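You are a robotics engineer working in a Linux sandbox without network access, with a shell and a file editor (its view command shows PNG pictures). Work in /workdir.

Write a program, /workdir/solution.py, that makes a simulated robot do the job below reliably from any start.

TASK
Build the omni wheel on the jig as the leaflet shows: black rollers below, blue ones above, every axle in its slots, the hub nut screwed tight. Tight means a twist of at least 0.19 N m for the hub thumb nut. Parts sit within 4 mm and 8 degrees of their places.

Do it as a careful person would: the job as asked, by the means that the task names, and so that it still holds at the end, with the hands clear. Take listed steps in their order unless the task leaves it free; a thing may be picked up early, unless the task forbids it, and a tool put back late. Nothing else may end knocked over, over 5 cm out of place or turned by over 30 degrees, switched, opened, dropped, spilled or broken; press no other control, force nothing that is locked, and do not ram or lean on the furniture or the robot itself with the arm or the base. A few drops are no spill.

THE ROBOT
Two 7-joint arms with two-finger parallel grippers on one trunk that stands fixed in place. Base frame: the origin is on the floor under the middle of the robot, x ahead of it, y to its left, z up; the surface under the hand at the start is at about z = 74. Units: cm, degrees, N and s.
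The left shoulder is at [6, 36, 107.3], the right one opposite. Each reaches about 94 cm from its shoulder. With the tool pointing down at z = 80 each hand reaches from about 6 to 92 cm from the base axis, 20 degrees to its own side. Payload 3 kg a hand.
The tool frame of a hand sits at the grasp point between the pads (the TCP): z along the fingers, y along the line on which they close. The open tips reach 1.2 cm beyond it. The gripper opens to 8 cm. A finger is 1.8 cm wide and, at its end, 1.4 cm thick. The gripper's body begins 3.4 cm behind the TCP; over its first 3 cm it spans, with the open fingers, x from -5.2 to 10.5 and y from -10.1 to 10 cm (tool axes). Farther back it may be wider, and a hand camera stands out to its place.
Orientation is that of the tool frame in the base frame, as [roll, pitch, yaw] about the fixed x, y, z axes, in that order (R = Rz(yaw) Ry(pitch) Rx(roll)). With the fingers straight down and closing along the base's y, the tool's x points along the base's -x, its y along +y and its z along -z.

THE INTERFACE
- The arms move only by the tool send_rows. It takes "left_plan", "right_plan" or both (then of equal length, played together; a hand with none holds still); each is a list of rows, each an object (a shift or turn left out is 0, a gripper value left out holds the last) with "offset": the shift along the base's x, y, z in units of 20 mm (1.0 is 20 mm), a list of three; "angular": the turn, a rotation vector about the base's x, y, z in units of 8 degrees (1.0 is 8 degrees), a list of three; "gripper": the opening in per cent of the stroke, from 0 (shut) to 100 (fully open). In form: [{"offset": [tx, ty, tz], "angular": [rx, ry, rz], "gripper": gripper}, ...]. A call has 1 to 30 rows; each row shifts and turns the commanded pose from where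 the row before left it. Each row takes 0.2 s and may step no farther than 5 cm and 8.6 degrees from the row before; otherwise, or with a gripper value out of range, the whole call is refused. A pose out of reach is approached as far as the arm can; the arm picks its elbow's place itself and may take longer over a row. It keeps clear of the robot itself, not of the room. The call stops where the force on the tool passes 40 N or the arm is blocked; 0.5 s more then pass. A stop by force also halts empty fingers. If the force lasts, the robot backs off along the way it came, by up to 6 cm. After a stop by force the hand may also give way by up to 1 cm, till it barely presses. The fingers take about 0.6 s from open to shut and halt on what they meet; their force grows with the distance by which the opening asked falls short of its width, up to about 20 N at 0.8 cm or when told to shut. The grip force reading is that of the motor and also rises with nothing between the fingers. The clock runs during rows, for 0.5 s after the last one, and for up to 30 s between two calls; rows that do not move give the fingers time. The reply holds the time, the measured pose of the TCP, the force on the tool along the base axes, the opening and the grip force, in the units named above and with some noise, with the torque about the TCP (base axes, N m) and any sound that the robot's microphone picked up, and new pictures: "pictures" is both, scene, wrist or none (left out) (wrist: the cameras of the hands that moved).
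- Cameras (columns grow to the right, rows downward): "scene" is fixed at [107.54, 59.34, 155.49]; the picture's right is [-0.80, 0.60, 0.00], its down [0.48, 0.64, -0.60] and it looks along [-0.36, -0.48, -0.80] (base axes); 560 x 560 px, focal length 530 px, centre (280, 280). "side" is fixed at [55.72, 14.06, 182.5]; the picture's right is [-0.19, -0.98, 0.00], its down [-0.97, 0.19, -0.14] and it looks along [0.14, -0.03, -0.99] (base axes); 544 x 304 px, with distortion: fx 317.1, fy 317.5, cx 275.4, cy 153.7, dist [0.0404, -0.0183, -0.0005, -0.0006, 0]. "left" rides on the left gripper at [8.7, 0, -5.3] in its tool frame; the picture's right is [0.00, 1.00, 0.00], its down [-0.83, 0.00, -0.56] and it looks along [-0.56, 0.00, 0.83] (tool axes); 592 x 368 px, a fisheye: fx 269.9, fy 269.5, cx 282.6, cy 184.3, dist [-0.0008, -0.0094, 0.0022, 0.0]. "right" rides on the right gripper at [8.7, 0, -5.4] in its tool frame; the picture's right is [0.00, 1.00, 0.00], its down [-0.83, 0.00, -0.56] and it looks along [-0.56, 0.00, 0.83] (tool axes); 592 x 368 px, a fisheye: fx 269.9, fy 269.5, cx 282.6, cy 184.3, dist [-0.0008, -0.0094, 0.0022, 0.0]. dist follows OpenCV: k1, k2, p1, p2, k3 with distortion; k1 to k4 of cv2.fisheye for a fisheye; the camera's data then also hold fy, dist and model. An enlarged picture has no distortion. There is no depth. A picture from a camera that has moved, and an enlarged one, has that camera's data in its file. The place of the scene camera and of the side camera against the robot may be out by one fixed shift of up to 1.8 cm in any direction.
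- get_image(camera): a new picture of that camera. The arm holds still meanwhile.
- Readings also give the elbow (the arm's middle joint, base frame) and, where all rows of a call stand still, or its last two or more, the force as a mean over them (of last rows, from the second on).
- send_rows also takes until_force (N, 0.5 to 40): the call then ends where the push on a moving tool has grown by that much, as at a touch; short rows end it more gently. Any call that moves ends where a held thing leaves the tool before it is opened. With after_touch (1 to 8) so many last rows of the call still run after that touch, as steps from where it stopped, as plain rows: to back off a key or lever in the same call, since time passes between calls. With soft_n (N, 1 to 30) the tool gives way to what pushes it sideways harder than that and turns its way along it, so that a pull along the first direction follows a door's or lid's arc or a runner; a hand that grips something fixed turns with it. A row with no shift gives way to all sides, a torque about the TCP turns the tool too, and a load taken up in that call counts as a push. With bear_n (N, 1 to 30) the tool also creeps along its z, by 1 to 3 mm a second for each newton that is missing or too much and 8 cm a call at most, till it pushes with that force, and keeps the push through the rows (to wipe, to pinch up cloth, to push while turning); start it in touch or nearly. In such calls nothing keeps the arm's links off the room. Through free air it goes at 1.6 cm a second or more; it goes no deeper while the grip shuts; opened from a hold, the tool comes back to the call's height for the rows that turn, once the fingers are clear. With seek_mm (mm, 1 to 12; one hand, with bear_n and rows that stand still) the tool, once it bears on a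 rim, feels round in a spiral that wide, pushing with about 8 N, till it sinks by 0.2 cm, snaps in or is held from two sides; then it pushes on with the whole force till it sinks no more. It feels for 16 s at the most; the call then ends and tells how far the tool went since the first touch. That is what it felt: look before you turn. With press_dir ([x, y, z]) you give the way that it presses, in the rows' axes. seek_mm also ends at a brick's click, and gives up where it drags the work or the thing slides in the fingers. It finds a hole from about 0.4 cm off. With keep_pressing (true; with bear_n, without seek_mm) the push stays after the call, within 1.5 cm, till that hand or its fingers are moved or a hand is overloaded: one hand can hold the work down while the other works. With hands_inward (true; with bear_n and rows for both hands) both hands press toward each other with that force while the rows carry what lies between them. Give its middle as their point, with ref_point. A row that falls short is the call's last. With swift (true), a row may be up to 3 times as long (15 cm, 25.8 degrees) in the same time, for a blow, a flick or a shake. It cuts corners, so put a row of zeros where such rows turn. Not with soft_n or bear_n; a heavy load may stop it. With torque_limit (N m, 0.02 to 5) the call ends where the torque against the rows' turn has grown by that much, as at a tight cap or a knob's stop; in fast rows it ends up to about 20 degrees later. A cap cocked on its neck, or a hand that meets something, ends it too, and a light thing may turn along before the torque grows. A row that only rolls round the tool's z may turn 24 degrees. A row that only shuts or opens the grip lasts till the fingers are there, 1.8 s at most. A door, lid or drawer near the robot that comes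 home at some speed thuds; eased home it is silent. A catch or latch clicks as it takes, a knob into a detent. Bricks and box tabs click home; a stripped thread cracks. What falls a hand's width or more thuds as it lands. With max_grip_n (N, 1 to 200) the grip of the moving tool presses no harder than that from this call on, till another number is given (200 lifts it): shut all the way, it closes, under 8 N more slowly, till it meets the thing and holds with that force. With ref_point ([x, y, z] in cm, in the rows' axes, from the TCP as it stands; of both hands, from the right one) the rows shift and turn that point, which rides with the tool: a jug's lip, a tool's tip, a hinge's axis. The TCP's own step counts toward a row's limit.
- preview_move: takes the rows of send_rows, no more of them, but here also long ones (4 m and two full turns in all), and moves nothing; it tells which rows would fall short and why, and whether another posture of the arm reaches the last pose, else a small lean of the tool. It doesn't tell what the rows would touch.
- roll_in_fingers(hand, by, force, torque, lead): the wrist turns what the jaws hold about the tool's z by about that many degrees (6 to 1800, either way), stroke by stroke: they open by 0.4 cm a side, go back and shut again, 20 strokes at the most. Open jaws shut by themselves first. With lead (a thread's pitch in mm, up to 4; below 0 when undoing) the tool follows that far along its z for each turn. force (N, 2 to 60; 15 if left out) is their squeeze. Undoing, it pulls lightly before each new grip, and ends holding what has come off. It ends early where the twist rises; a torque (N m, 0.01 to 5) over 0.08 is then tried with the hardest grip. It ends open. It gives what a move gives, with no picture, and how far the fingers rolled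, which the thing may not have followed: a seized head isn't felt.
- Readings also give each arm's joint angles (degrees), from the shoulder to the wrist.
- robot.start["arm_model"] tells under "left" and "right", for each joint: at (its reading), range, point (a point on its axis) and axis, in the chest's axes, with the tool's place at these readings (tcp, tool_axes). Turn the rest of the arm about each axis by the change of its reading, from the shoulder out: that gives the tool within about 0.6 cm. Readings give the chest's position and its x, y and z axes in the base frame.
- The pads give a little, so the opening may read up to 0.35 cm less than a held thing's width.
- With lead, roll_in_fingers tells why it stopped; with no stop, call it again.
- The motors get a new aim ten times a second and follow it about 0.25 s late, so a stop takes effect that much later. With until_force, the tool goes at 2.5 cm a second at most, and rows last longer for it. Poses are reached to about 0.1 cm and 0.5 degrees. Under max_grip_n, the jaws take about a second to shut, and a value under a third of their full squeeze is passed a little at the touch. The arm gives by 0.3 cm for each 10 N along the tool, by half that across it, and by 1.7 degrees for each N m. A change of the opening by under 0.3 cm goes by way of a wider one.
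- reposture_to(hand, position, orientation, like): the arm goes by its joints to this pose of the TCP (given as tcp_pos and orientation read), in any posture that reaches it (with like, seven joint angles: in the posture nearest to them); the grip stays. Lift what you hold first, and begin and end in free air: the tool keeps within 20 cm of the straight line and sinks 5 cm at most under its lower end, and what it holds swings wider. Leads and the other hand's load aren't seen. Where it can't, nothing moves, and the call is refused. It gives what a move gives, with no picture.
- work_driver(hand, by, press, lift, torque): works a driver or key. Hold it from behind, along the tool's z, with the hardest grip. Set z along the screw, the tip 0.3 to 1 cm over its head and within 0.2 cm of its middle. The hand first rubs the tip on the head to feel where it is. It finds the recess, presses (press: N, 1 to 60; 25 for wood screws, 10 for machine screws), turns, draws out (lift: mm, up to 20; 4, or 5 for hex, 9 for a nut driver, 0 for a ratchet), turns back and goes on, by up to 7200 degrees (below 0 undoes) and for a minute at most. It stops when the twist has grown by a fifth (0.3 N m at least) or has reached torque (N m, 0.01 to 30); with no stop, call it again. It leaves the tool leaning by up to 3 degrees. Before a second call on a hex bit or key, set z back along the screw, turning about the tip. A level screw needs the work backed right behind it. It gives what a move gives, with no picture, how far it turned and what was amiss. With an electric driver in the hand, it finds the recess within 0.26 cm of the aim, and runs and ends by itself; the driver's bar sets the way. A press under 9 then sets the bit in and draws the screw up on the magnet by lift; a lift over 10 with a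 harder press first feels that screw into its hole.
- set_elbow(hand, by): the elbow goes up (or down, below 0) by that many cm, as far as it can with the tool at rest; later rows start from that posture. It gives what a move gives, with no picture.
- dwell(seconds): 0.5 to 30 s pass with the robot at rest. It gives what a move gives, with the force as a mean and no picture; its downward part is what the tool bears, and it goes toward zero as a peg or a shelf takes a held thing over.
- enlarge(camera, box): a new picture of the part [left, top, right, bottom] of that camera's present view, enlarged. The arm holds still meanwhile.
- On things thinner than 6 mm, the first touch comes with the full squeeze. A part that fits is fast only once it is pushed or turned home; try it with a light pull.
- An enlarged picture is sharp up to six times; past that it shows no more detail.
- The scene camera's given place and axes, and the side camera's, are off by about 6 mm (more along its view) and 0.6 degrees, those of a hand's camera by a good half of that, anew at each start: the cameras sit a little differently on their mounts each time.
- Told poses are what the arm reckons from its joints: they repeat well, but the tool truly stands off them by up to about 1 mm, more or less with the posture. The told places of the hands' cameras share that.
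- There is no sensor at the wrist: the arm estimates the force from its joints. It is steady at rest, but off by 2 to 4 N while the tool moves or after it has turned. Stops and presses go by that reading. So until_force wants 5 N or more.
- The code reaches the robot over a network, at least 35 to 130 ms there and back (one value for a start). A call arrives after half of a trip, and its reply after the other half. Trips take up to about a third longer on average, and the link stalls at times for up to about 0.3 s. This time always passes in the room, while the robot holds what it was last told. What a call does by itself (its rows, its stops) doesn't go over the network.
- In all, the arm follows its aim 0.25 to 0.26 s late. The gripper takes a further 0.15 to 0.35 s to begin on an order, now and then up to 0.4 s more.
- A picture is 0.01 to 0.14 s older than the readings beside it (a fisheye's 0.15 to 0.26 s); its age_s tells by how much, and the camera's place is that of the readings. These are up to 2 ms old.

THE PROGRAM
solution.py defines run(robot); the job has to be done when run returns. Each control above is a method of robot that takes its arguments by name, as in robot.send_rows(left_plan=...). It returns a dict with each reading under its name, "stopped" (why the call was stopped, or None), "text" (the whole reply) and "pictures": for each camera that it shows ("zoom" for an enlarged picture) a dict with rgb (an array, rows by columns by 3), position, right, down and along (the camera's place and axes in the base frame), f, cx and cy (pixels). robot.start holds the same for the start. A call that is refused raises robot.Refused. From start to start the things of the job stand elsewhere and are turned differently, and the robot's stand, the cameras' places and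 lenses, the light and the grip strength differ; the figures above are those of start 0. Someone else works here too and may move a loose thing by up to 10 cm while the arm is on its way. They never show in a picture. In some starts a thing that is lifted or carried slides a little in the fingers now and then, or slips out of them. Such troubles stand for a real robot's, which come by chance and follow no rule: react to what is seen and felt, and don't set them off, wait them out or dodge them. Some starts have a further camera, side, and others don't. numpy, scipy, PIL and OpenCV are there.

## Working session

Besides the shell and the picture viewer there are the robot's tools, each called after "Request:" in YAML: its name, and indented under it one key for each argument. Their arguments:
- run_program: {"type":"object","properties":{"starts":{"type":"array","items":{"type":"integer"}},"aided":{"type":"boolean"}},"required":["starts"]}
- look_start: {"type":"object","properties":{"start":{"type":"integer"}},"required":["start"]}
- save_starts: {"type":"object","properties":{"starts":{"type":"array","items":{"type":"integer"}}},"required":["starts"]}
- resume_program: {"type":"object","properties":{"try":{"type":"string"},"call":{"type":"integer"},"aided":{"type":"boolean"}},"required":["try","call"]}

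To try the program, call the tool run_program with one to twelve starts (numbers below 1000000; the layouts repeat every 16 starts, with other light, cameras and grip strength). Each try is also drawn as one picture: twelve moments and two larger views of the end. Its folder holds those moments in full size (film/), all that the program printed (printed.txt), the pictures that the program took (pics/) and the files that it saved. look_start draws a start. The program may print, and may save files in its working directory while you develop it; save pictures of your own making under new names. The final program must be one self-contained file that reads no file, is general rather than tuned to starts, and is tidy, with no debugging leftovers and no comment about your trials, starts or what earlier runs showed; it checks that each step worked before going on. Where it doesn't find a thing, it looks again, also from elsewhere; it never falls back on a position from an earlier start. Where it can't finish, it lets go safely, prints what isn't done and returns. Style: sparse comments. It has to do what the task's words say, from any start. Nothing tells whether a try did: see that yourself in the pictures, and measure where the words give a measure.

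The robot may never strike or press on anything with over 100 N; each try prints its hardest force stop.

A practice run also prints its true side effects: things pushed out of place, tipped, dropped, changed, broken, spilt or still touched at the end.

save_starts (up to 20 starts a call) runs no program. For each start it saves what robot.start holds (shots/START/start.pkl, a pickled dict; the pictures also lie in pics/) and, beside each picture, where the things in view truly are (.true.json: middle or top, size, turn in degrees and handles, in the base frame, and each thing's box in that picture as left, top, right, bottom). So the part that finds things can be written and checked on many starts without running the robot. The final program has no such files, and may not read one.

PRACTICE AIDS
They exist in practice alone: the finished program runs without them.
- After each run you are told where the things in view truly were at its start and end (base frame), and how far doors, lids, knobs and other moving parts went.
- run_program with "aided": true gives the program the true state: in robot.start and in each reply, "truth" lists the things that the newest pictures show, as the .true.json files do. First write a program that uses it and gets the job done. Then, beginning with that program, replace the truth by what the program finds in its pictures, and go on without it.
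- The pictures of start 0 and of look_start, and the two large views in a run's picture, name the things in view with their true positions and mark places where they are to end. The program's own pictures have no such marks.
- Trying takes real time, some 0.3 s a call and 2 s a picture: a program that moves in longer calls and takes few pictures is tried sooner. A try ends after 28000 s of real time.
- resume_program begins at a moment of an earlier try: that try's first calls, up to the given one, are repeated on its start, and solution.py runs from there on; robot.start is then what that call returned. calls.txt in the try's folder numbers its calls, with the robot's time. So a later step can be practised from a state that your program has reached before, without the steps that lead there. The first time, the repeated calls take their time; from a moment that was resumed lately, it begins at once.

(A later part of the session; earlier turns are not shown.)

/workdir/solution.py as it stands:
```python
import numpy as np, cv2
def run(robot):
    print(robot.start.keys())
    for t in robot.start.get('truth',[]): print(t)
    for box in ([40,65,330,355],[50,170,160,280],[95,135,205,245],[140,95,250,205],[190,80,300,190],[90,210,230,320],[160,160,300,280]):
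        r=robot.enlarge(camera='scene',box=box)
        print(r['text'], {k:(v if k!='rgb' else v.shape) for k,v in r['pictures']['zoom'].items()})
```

View /workdir/v/a.png

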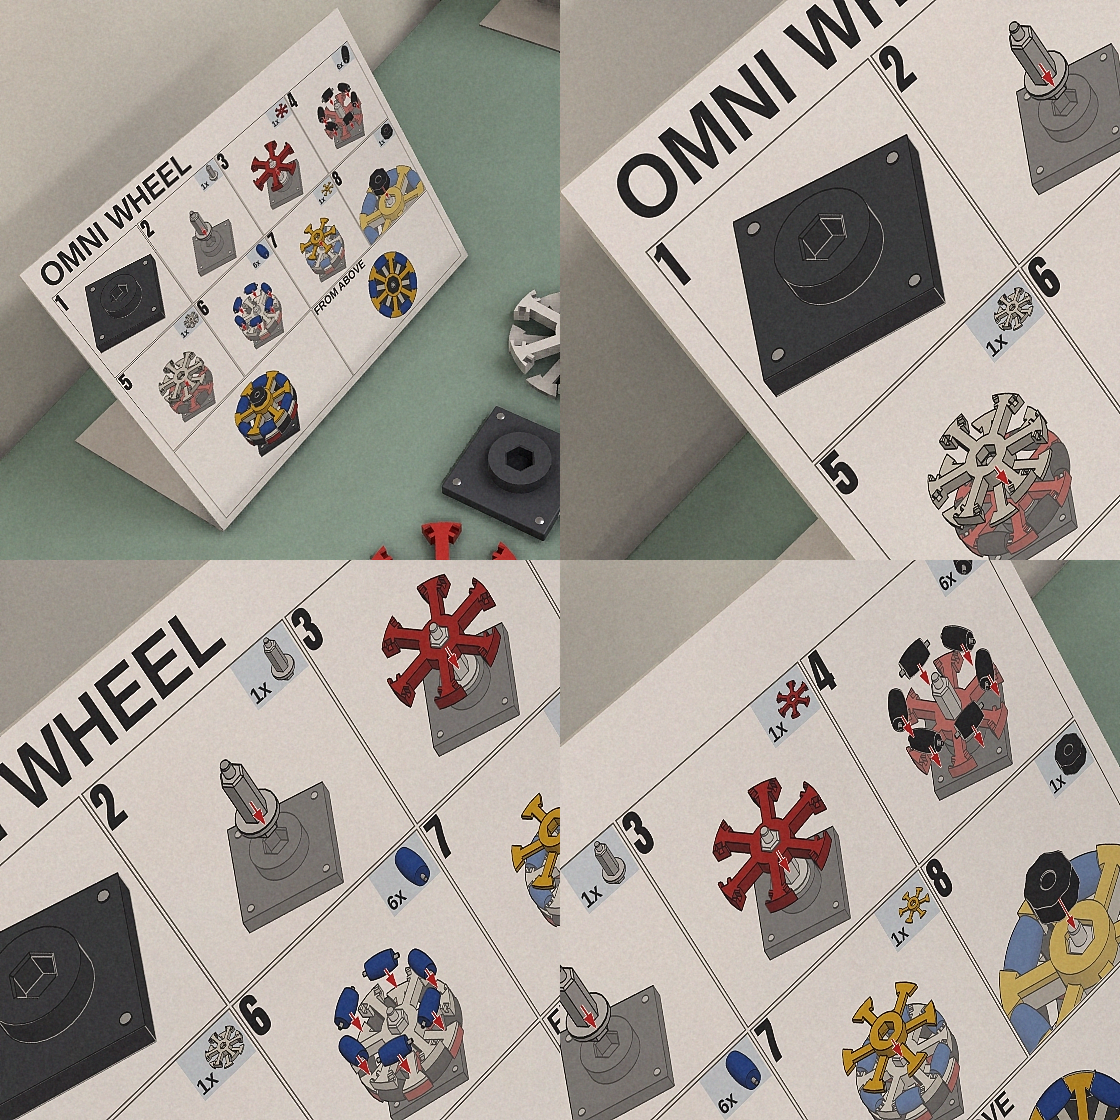

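View /workdir/v/b.png

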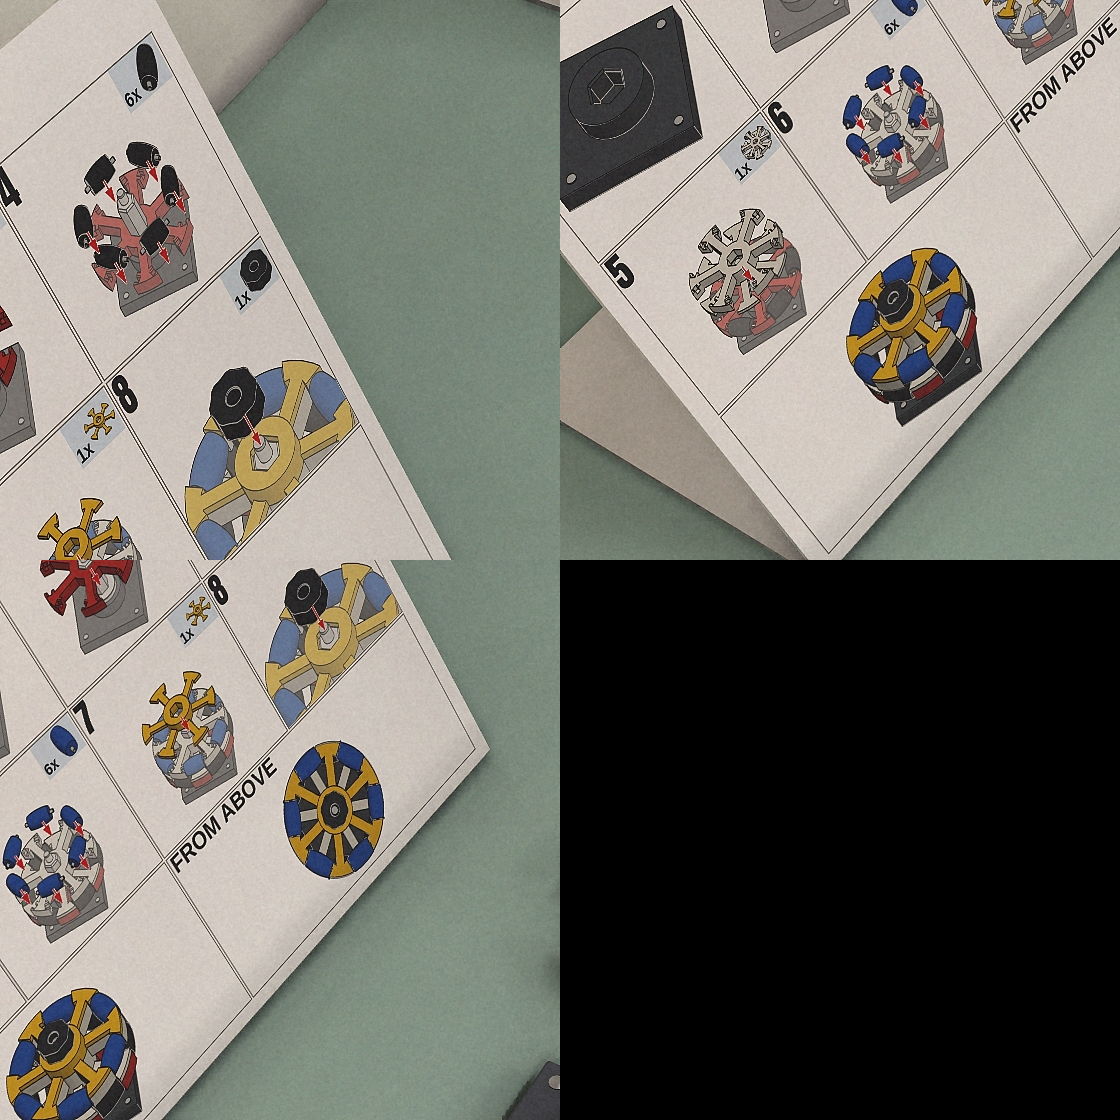

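```bash
cd /workdir; cat > cam.py <<'E'
import numpy as np, cv2
def project(p,X):
    X=np.asarray(X,float)
    d=X-np.asarray(p['position'])
    x=d@np.asarray(p['right']);y=d@np.asarray(p['down']);z=d@np.asarray(p['along'])
    f=p['f'];fy=p.get('fy',f);m=p.get('model')
    if m=='fisheye':
        r=np.hypot(x,y)+1e-12;th=np.arctan2(r,z);k=p['dist']
        td=th*(1+k[0]*th**2+k[1]*th**4+k[2]*th**6+k[3]*th**8)
        a=x/r*td;b=y/r*td
    else:
        a=x/z;b=y/z
        if m=='radial':
            k1,k2,p1,p2,k3=p['dist'];r2=a*a+b*b;s=1+k1*r2+k2*r2**2+k3*r2**3
            a,b=a*s+2*p1*a*b+p2*(r2+2*a*a),b*s+p1*(r2+2*b*b)+2*p2*a*b
    return np.stack([p['cx']+f*a,p['cy']+fy*b],-1)
def ortho(p,x0,x1,y0,y1,z,s):
    xs=np.arange(x1,x0,-1/s);ys=np.arange(y1,y0,-1/s)
    X,Y=np.meshgrid(xs,ys,indexing='ij')
    uv=project(p,np.stack([X,Y,np.full_like(X,z)],-1)).astype('float32')
    return cv2.remap(p['rgb'],uv[...,0]-.5,uv[...,1]-.5,cv2.INTER_LINEAR)
E
python3 -c "
import pickle,cv2,numpy as np
from cam import *
ims=[]
for i in range(16):
    s=pickle.load(open(f'shots/{i}/start.pkl','rb'))
    p=s['pictures']['side']; print(i,p['position'],p['along'],p['f'],p['rgb'].shape, s['chest position'])
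    im=ortho(p,50,125,-65,70,74.5,4.5)[:,:,::-1].copy()
    for x in range(60,125,10):
        cv2.line(im,(0,int((125-x)*4.5)),(1000,int((125-x)*4.5)),(255,255,0),1); cv2.putText(im,str(x),(0,int((125-x)*4.5)),0,.4,(0,0,255))
    for y in range(-60,70,20):
        cv2.line(im,(int((70-y)*4.5),0),(int((70-y)*4.5),1000),(255,255,0),1); cv2.putText(im,str(y),(int((70-y)*4.5),10),0,.4,(0,0,255))
    cv2.putText(im,str(i),(20,330),0,1,(0,0,255),2)
    ims.append(im)
for k in range(2):
    cv2.imwrite(f'v/m{k}.png',np.vstack([np.hstack(ims[8*k+2*j:8*k+2*j+2]) for j in range(4)]))
"
```

```text
0 [ 55.72  14.06 182.5 ] [ 0.142  -0.0281 -0.9895] 317.1 (304, 544, 3) [0.01, 0.01, 107.29]
1 [  7.38 115.14 202.02] [ 0.3585 -0.6419 -0.6778] 406.4 (304, 544, 3) [0.01, 0.01, 107.3]
2 [ 57.2    0.78 183.83] [ 0.1642  0.0489 -0.9852] 325.7 (304, 544, 3) [-0.0, -0.0, 107.3]
3 [ 52.52   7.55 180.57] [ 0.2441 -0.1452 -0.9588] 281.9 (304, 544, 3) [-0.01, -0.01, 107.31]
4 [ 37.57   0.59 180.04] [ 0.3206  0.0383 -0.9464] 338.9 (304, 544, 3) [-0.0, 0.02, 107.31]
5 [ 41.34  -4.02 180.06] [ 0.249   0.099  -0.9634] 361.4 (304, 544, 3) [0.01, 0.0, 107.3]
6 [ 27.61 -16.18 210.23] [ 0.3173  0.046  -0.9472] 406.4 (304, 544, 3) [-0.02, -0.01, 107.3]
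7 [ 35.42  44.92 214.1 ] [ 0.257  -0.2042 -0.9446] 406.4 (304, 544, 3) [-0.0, -0.02, 107.3]
8 [  36.84 -127.42  198.68] [ 0.2093  0.7071 -0.6754] 406.4 (304, 544, 3) [-0.01, 0.0, 107.3]
9 [ 50.06  20.97 180.18] [ 0.1744 -0.1512 -0.973 ] 295.7 (304, 544, 3) [-0.01, 0.01, 107.3]
10 [ 52.25  28.87 180.63] [ 0.1907 -0.2287 -0.9547] 311.8 (304, 544, 3) [0.01, 0.0, 107.32]
11 [ 50.38  29.92 181.35] [ 0.2457 -0.1293 -0.9607] 297.6 (304, 544, 3) [0.0, 0.01, 107.29]
12 [ 51.05 -33.38 173.98] [ 0.2454  0.2744 -0.9298] 338.6 (304, 544, 3) [-0.01, -0.02, 107.31]
13 [ 51.63  -2.91 183.46] [ 1.927e-01 -8.000e-04 -9.813e-01] 314.3 (304, 544, 3) [0.0, -0.01, 107.27]
14 [ 39.74 -19.25 214.65] [ 0.2668  0.146  -0.9526] 406.4 (304, 544, 3) [0.0, -0.0, 107.29]
15 [ 52.38  -1.06 181.62] [ 0.1209 -0.0207 -0.9925] 267.4 (304, 544, 3) [-0.0, 0.0, 107.3]
```

View /workdir/v/m0.png

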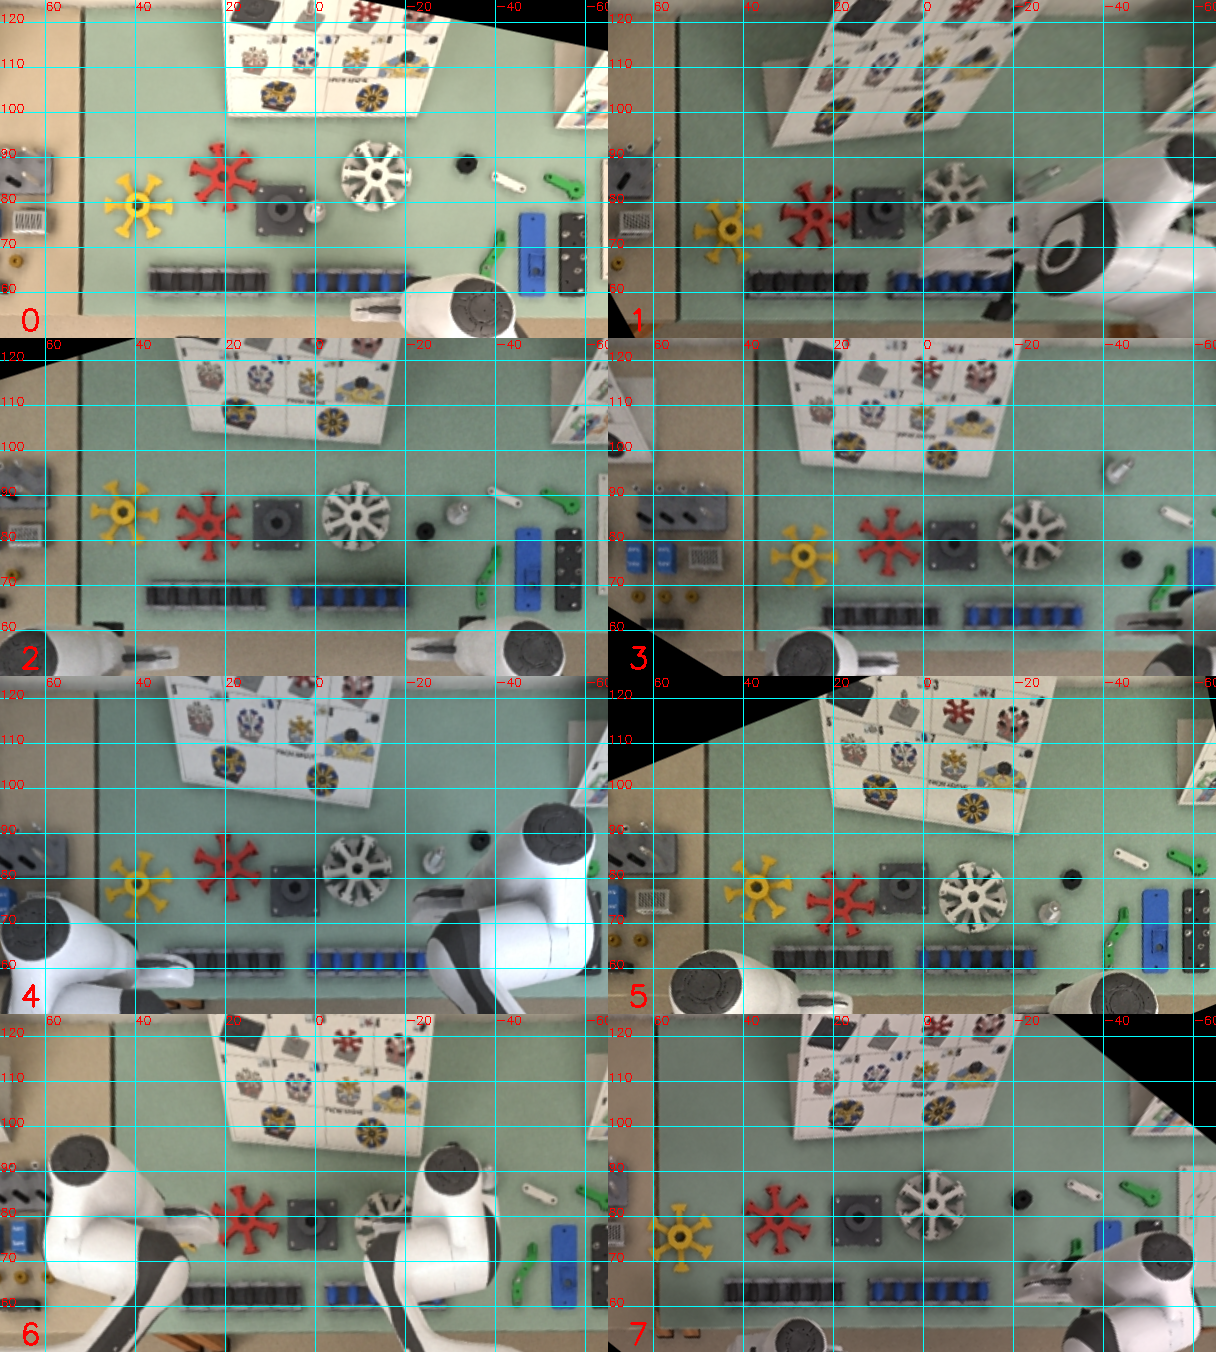

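View /workdir/v/m1.png

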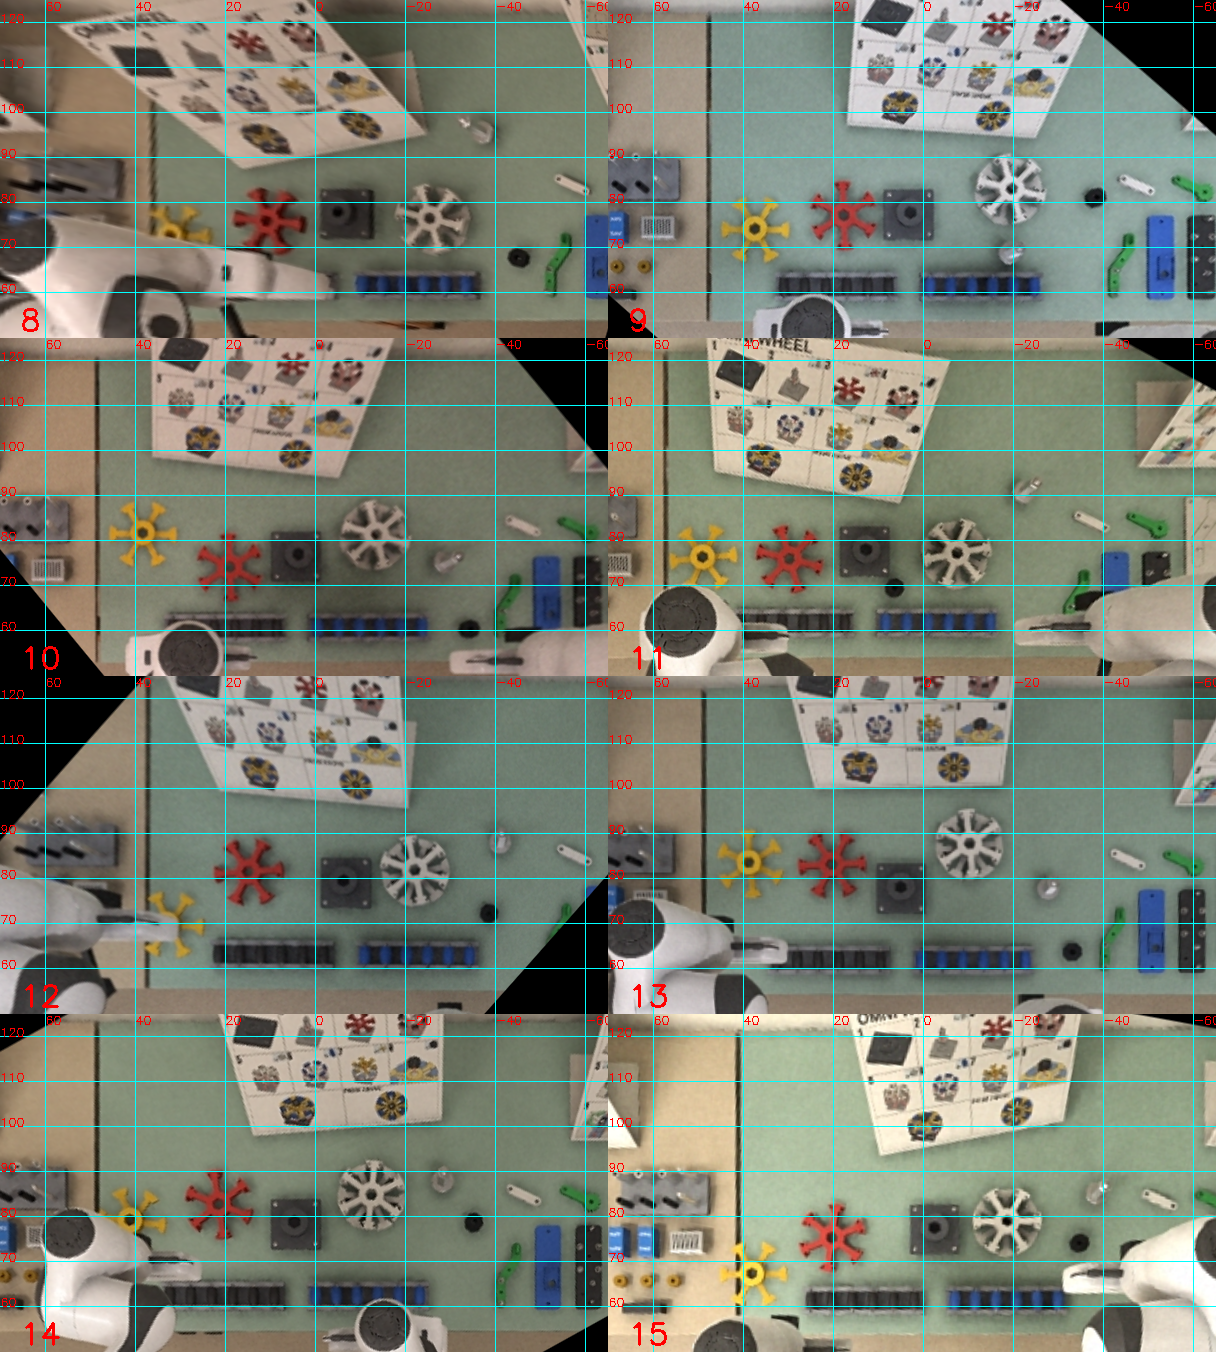

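```bash
cd /workdir; cat > base.py <<'E'
import numpy as np, cv2, pickle
from scipy.spatial.transform import Rotation as Rot
def unit(v):
    v=np.asarray(v,float); return v/np.linalg.norm(v)
def rz(a): return Rot.from_euler('z',a,degrees=True).as_matrix()
def rot(axis,a): return Rot.from_rotvec(unit(axis)*np.radians(a)).as_matrix()
DOWN=np.diag([-1.,1.,-1.])
class Bot:
    def __init__(s,robot):
        s.r=robot; s.last=robot.start; s.shots=[]
    def pose(s,h):
        return np.array(s.last[h+'_tcp_pos'],float),Rot.from_euler('xyz',s.last[h+'_orientation'],degrees=True).as_matrix()
    def call(s,name,**k):
        r=getattr(s.r,name)(**k)
        if 'left_tcp_pos' in r or 'right_tcp_pos' in r: s.last={**s.last,**r}
        return r
    def move(s,h,p=None,R=None,grip=None,step=4.0,astep=8.0,**k):
        p0,R0=s.pose(h)
        p=p0 if p is None else np.asarray(p,float); R=R0 if R is None else R
        d=p-p0; w=np.degrees(Rot.from_matrix(R@R0.T).as_rotvec())
        n=max(1,int(np.ceil(max(np.linalg.norm(d)/step,np.linalg.norm(w)/astep))))
        row={'offset':list(d/n/2),'angular':list(w/n/8)}
        if grip is not None: row['gripper']=float(grip/8*100)
        while n>0:
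            r=s.call('send_rows',**{h+'_plan':[row]*min(n,30)},**k); n-=30
            if r['stopped']: print('STOPPED',r['stopped']); break
        return r
    def zoom(s,h,X,half,tag):
        from cam import project
        p,R=s.pose(h)
        c=dict(s.r.start['pictures'][h]); p0=np.array(s.r.start[h+'_tcp_pos']); R0=Rot.from_euler('xyz',s.r.start[h+'_orientation'],degrees=True).as_matrix()
        Q=R@R0.T
        c['position']=p+Q@(c['position']-p0)
        for k in ('right','down','along'): c[k]=Q@c[k]
        u,v=project(c,X)
        hw=half*592/368
        r=s.r.enlarge(camera=h,box=[int(round(x)) for x in (max(0,u-hw),max(0,v-half),min(592,u+hw),min(368,v+half))])
        z=r['pictures']['zoom']; z['tool']=(p,R); z['tag']=tag; z['hand']=h
        s.shots.append(z); return z
    def save(s): pickle.dump(s.shots,open('shots.pkl','wb'))
E
cat > ex1.py <<'E'
def view(b,h,X,yaw,dist,tag,pitch=0,half=None,size=9):
    R=rz(yaw)@rot([0,1,0],pitch)@DOWN
    cam=np.array([8.7,0,-5.3]); al=np.array([-.56,0,.83])
    p=np.array(X)-R@(cam+al*dist)
    r=b.move(h,p,R)
    print(tag,p.round(2),b.pose(h)[0],b.last[h+'_orientation'],b.last[h+'_joint angles'],b.last[h+'_force'],r['time_s'])
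    return b.zoom(h,X,270*size/dist,tag)
def run(robot):
    b=Bot(robot)
    print(b.move('left',b.pose('left')[0]+[0,0,1])['text'])
    J=[77,14,76]
    view(b,'left',[76.3,30.7,75],0,24,'red')
    view(b,'left',[76.3,30.7,75],0,24,'redtop',pitch=34)
    view(b,'left',[76.3,30.7,75],-40,24,'red')
    view(b,'left',[76.8,50,75],0,24,'yel')
    view(b,'left',[76.8,50,75],0,24,'yeltop',pitch=34)
    view(b,'left',J,0,22,'jig',size=7)
    view(b,'left',J,0,22,'jigtop',pitch=34,size=7)
    view(b,'left',[62,25,75.6],0,20,'rack',size=5)
    view(b,'left',[62,25,75.6],0,20,'racktop',pitch=34,size=5)
    view(b,'left',[62,20,75.6],-80,20,'rackside',size=5)
    b.move('left',[50,40,100],DOWN)
    view(b,'right',[77.2,-6,75.5],0,24,'white')
    view(b,'right',[77.2,-6,75.5],40,24,'white')
    view(b,'right',[74,-6,75.5],0,24,'whitetop',pitch=25)
    view(b,'right',[90.7,-21,78.3],0,28,'hub',size=5)
    view(b,'right',[90.7,-21,78.3],0,24,'hub',pitch=-20,size=5)
    view(b,'right',[68.5,6.5,75],30,22,'nut',size=4)
    b.save()
E
cat base.py cam.py ex1.py | grep -v "from cam import" > solution.py
```

```text
(no output)
```

Request:
run_program:
  starts: [11]
  aided: true

```text
start 11: the program ran to its end; ended at 36 s after 34 calls; force stops 0; side effects: none; picture: runs/003_start11/film.png
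truly, at the start (base frame, cm): wheel hub middle [90.7, -21.0, 78.3], turned -35.0 degrees; red spoke plate middle [76.3, 30.7, 74.7], turned -74.0 degrees; white spoke plate middle [77.2, -6.0, 75.2], turned -79.0 degrees; yellow cover plate middle [76.8, 50.0, 74.7], turned 96.0 degrees; black roller middle [62.0, 41.5, 75.6], turned -90.0 degrees; black roller middle [62.0, 36.9, 75.6], turned -90.0 degrees; black roller middle [62.0, 32.3, 75.6], turned -90.0 degrees; black roller middle [62.0, 27.7, 75.6], turned -90.0 degrees; black roller middle [62.0, 23.1, 75.6], turned -90.0 degrees; black roller middle [62.0, 18.5, 75.6], turned -90.0 degrees; blue roller middle [62.0, 9.5, 75.6], turned -90.0 degrees; blue roller middle [62.0, 4.9, 75.6], turned -90.0 degrees; blue roller middle [62.0, 0.3, 75.6], turned -90.0 degrees; blue roller middle [62.0, -4.3, 75.6], turned -90.0 degrees; blue roller middle [62.0, -8.9, 75.6], turned -90.0 degrees; blue roller middle [62.0, -13.5, 75.6], turned -90.0 degrees
truly, at the end (base frame, cm): wheel hub middle [90.7, -21.0, 78.3], turned -35.0 degrees; red spoke plate middle [76.3, 30.7, 74.7], turned -74.0 degrees; white spoke plate middle [77.2, -6.0, 75.2], turned -79.0 degrees; yellow cover plate middle [76.8, 50.0, 74.7], turned 96.0 degrees; black roller middle [62.0, 41.5, 75.6], turned -90.0 degrees; black roller middle [62.0, 36.9, 75.6], turned -90.0 degrees; black roller middle [62.0, 32.3, 75.6], turned -90.0 degrees; black roller middle [62.0, 27.7, 75.6], turned -90.0 degrees; black roller middle [62.0, 23.1, 75.6], turned -90.0 degrees; black roller middle [62.0, 18.5, 75.6], turned -90.0 degrees; blue roller middle [62.0, 9.5, 75.6], turned -90.0 degrees; blue roller middle [62.0, 4.9, 75.6], turned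 -90.0 degrees; blue roller middle [62.0, 0.3, 75.6], turned -90.0 degrees; blue roller middle [62.0, -4.3, 75.6], turned -90.0 degrees; blue roller middle [62.0, -8.9, 75.6], turned -90.0 degrees; blue roller middle [62.0, -13.5, 75.6], turned -90.0 degrees
force: [0.4, 0.4, 0.1]
right_ft_torque: [-0.08, 0.01, -0.05]
right_grip_width: 8.0
right_grip_force: 0.0
right_joint angles: [22.1, 1.5, 4.0, 113.5, -0.1, 65.0, 26.4]
right_elbow: [14.2, -32.12, 138.69]
left joints allow a turn about the tool's z of: [200.0, -120.0]
chest position: [0.0, 0.01, 107.29]
chest axes: [[1.0, 0.0, 0.0], [0.0, 1.0, 0.0], [0.0, 0.0, 1.0]]
red [71.56 30.7  89.62] [71.48 30.66 89.64] [180.0, -0.2, 179.9] [2.8, 30.6, 2.0, 102.1, -1.4, 47.6, 5.4] [-1.0, -1.2, 0.7] 2.8
redtop [80.55 30.7  89.77] [77.49 30.75 89.69] [-180.0, -22.3, 179.9] [2.9, 64.9, 2.1, 38.8, -0.4, 98.6, 4.1] [-0.6, -1.7, 0.0] 4.4
red [72.67 33.75 89.62] [72.71 33.72 89.63] [179.8, -0.2, 140.1] [-5.2, 32.3, 8.2, 99.5, -6.2, 48.6, -34.2] [0.3, -1.7, 1.1] 6.3
yel [72.06 50.   89.62] [72.06 50.05 89.7 ] [-179.8, 0.0, -179.7] [-10.9, 33.3, -1.2, 97.3, 1.1, 49.4, -12.4] [0.4, -2.6, 0.3] 8.1
yeltop [81.05 50.   89.77] [77.45 50.01 89.76] [-179.8, -20.3, 179.7] [-9.3, 67.6, -2.3, 33.9, -1.4, 98.5, -10.7] [-1.4, -1.0, -0.5] 10.0
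jig [73.38 14.   88.96] [73.37 14.03 88.87] [-179.9, -0.2, -179.6] [15.5, 39.8, 3.1, 87.6, -2.3, 52.8, 19.7] [1.1, -0.5, 0.9] 12.7
jigtop [81.25 14.   88.77] [77.14 14.04 88.82] [-180.0, -17.0, -180.0] [14.5, 70.6, 4.5, 30.0, 0.6, 95.7, 16.5] [-1.2, -0.8, 0.3] 14.3
rack [59.5 25.  86.9] [59.59 24.93 86.88] [-179.9, -0.1, 179.9] [9.1, 18.0, 2.5, 127.9, -1.2, 34.1, 12.4] [-1.7, -2.0, 0.7] 17.3
racktop [66.25 25.   86.37] [66.19 25.08 86.39] [-179.8, -33.6, -180.0] [6.1, 46.6, 3.4, 77.4, 2.8, 89.3, 8.4] [-1.0, -2.2, 0.0] 19.7
rackside [61.57 22.46 86.9 ] [61.56 22.39 86.98] [179.7, -0.4, 99.9] [-3.0, 22.1, 16.8, 122.6, -11.3, 36.7, -58.4] [0.0, -0.8, 0.3] 22.6
white [72.46 -6.   90.12] [72.42 -5.93 90.09] [-180.0, -0.1, -179.8] [22.0, 42.7, 3.1, 80.6, -2.4, 56.9, 25.4] [-1.8, -0.2, -0.7] 27.6
white [73.57 -9.05 90.12] [73.6  -9.04 90.23] [-179.8, 0.0, -139.9] [14.4, 42.7, 9.7, 81.1, -8.0, 56.9, -14.1] [-0.9, 0.8, 1.7] 29.3
whitetop [75.88 -6.   90.75] [74.95 -7.15 90.54] [177.7, -15.8, -165.1] [19.8, 70.6, 6.0, 27.7, -1.3, 97.1, 8.0] [-0.4, -0.7, 0.8] 31.0
hub [ 83.72 -21.    96.24] [ 83.69 -21.01  96.23] [-179.9, 0.0, -180.0] [10.3, 57.3, 1.5, 45.5, -1.3, 77.2, 11.3] [-0.4, -0.3, -1.2] 32.6
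hub [ 81.25 -21.    90.42] [ 81.31 -21.06  90.48] [-180.0, 20.3, 179.8] [13.1, 41.1, -1.9, 89.5, -5.9, 29.7, 16.7] [0.6, -1.1, 0.8] 34.0
nut [65.36  4.69 87.96] [65.29  4.71 87.81] [-179.7, -0.4, -149.8] [27.1, 43.3, 9.6, 83.7, -8.4, 54.1, 8.8] [0.2, -1.4, 0.8] 36.2
```

```bash
cd /workdir; head -30 runs/003_start11/printed.txt; cat > mont.py <<'E'
import sys,cv2,numpy as np
def mont(ims,out,cols=2,scale=1.0):
    h=max(i.shape[0] for i in ims);w=max(i.shape[1] for i in ims)
    rows=-(-len(ims)//cols)
    M=np.zeros((rows*h,cols*w,3),'uint8')
    for k,i in enumerate(ims):
        if i.ndim==2: i=cv2.cvtColor(i,cv2.COLOR_GRAY2BGR)
        M[k//cols*h:k//cols*h+i.shape[0],k%cols*w:k%cols*w+i.shape[1]]=i
    if scale!=1: M=cv2.resize(M,None,fx=scale,fy=scale,interpolation=cv2.INTER_AREA if scale<1 else cv2.INTER_CUBIC)
    cv2.imwrite(out,M)
if __name__=='__main__':
    out=sys.argv[1];cols=int(sys.argv[2]);sc=float(sys.argv[3])
    mont([cv2.imread(f) for f in sys.argv[4:]],out,cols,sc)
E
cd runs/003_start11; ls . pics | head -60; cat pics/001_zoom.json; f=(pics/*zoom.png); python3 /workdir/mont.py /workdir/v/a.png 2 1 ${f[@]:0:6}; python3 /workdir/mont.py /workdir/v/b.png 2 1 ${f[@]:6:6};  python3 /workdir/mont.py /workdir/v/c.png 2 1 ${f[@]:12:6}
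```

```text
time_s: 0.8
left_tcp_pos: [55.58, 41.07, 108.95]
left_orientation: [180.0, 0.1, 179.9]
left_force: [-0.3, -1.5, -0.2]
left_ft_torque: [0.1, -0.01, -0.06]
left_grip_width: 8.0
left_grip_force: 0.1
left_joint angles: [-3.7, -9.3, -2.0, 126.4, -0.3, 62.8, -5.7]
left_elbow: [9.0, 36.51, 139.81]
right_tcp_pos: [56.45, -11.27, 109.27]
right_orientation: [179.9, 0.0, 179.7]
right_force: [0.4, 0.4, 0.1]
right_ft_torque: [-0.08, 0.01, -0.05]
right_grip_width: 8.0
right_grip_force: 0.0
right_joint angles: [22.1, 1.5, 4.0, 113.5, -0.1, 65.0, 26.4]
right_elbow: [14.2, -32.12, 138.69]
left joints allow a turn about the tool's z of: [200.0, -120.0]
chest position: [0.0, 0.01, 107.29]
chest axes: [[1.0, 0.0, 0.0], [0.0, 1.0, 0.0], [0.0, 0.0, 1.0]]
red [71.56 30.7  89.62] [71.48 30.66 89.64] [180.0, -0.2, 179.9] [2.8, 30.6, 2.0, 102.1, -1.4, 47.6, 5.4] [-1.0, -1.2, 0.7] 2.8
redtop [80.55 30.7  89.77] [77.49 30.75 89.69] [-180.0, -22.3, 179.9] [2.9, 64.9, 2.1, 38.8, -0.4, 98.6, 4.1] [-0.6, -1.7, 0.0] 4.4
red [72.67 33.75 89.62] [72.71 33.72 89.63] [179.8, -0.2, 140.1] [-5.2, 32.3, 8.2, 99.5, -6.2, 48.6, -34.2] [0.3, -1.7, 1.1] 6.3
yel [72.06 50.   89.62] [72.06 50.05 89.7 ] [-179.8, 0.0, -179.7] [-10.9, 33.3, -1.2, 97.3, 1.1, 49.4, -12.4] [0.4, -2.6, 0.3] 8.1
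yeltop [81.05 50.   89.77] [77.45 50.01 89.76] [-179.8, -20.3, 179.7] [-9.3, 67.6, -2.3, 33.9, -1.4, 98.5, -10.7] [-1.4, -1.0, -0.5] 10.0
jig [73.38 14.   88.96] [73.37 14.03 88.87] [-179.9, -0.2, -179.6] [15.5, 39.8, 3.1, 87.6, -2.3, 52.8, 19.7] [1.1, -0.5, 0.9] 12.7
jigtop [81.25 14.   88.77] [77.14 14.04 88.82] [-180.0, -17.0, -180.0] [14.5, 70.6, 4.5, 30.0, 0.6, 95.7, 16.5] [-1.2, -0.8, 0.3] 14.3
rack [59.5 25.  86.9] [59.59 24.93 86.88] [-179.9, -0.1, 179.9] [9.1, 18.0, 2.5, 127.9, -1.2, 34.1, 12.4] [-1.7, -2.0, 0.7] 17.3
racktop [66.25 25.   86.37] [66.19 25.08 86.39] [-179.8, -33.6, -180.0] [6.1, 46.6, 3.4, 77.4, 2.8, 89.3, 8.4] [-1.0, -2.2, 0.0] 19.7
rackside [61.57 22.46 86.9 ] [61.56 22.39 86.98] [179.7, -0.4, 99.9] [-3.0, 22.1, 16.8, 122.6, -11.3, 36.7, -58.4] [0.0, -0.8, 0.3] 22.6
.:
calls.txt
film
film.png
pics
printed.txt
shots.pkl
solution.py

pics:
000_left.json
000_left.png
000_right.json
000_right.png
000_scene.json
000_scene.png
000_side.json
000_side.png
003_zoom.json
003_zoom.png
005_zoom.json
005_zoom.png
008_zoom.json
008_zoom.png
010_zoom.json
010_zoom.png
012_zoom.json
012_zoom.png
015_zoom.json
015_zoom.png
017_zoom.json
017_zoom.png
019_zoom.json
019_zoom.png
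022_zoom.json
022_zoom.png
024_zoom.json
024_zoom.png
028_zoom.json
028_zoom.png
030_zoom.json
030_zoom.png
033_zoom.json
033_zoom.png
035_zoom.json
035_zoom.png
037_zoom.json
037_zoom.png
040_zoom.json
040_zoom.pngcat: pics/001_zoom.json: No such file or directory
```

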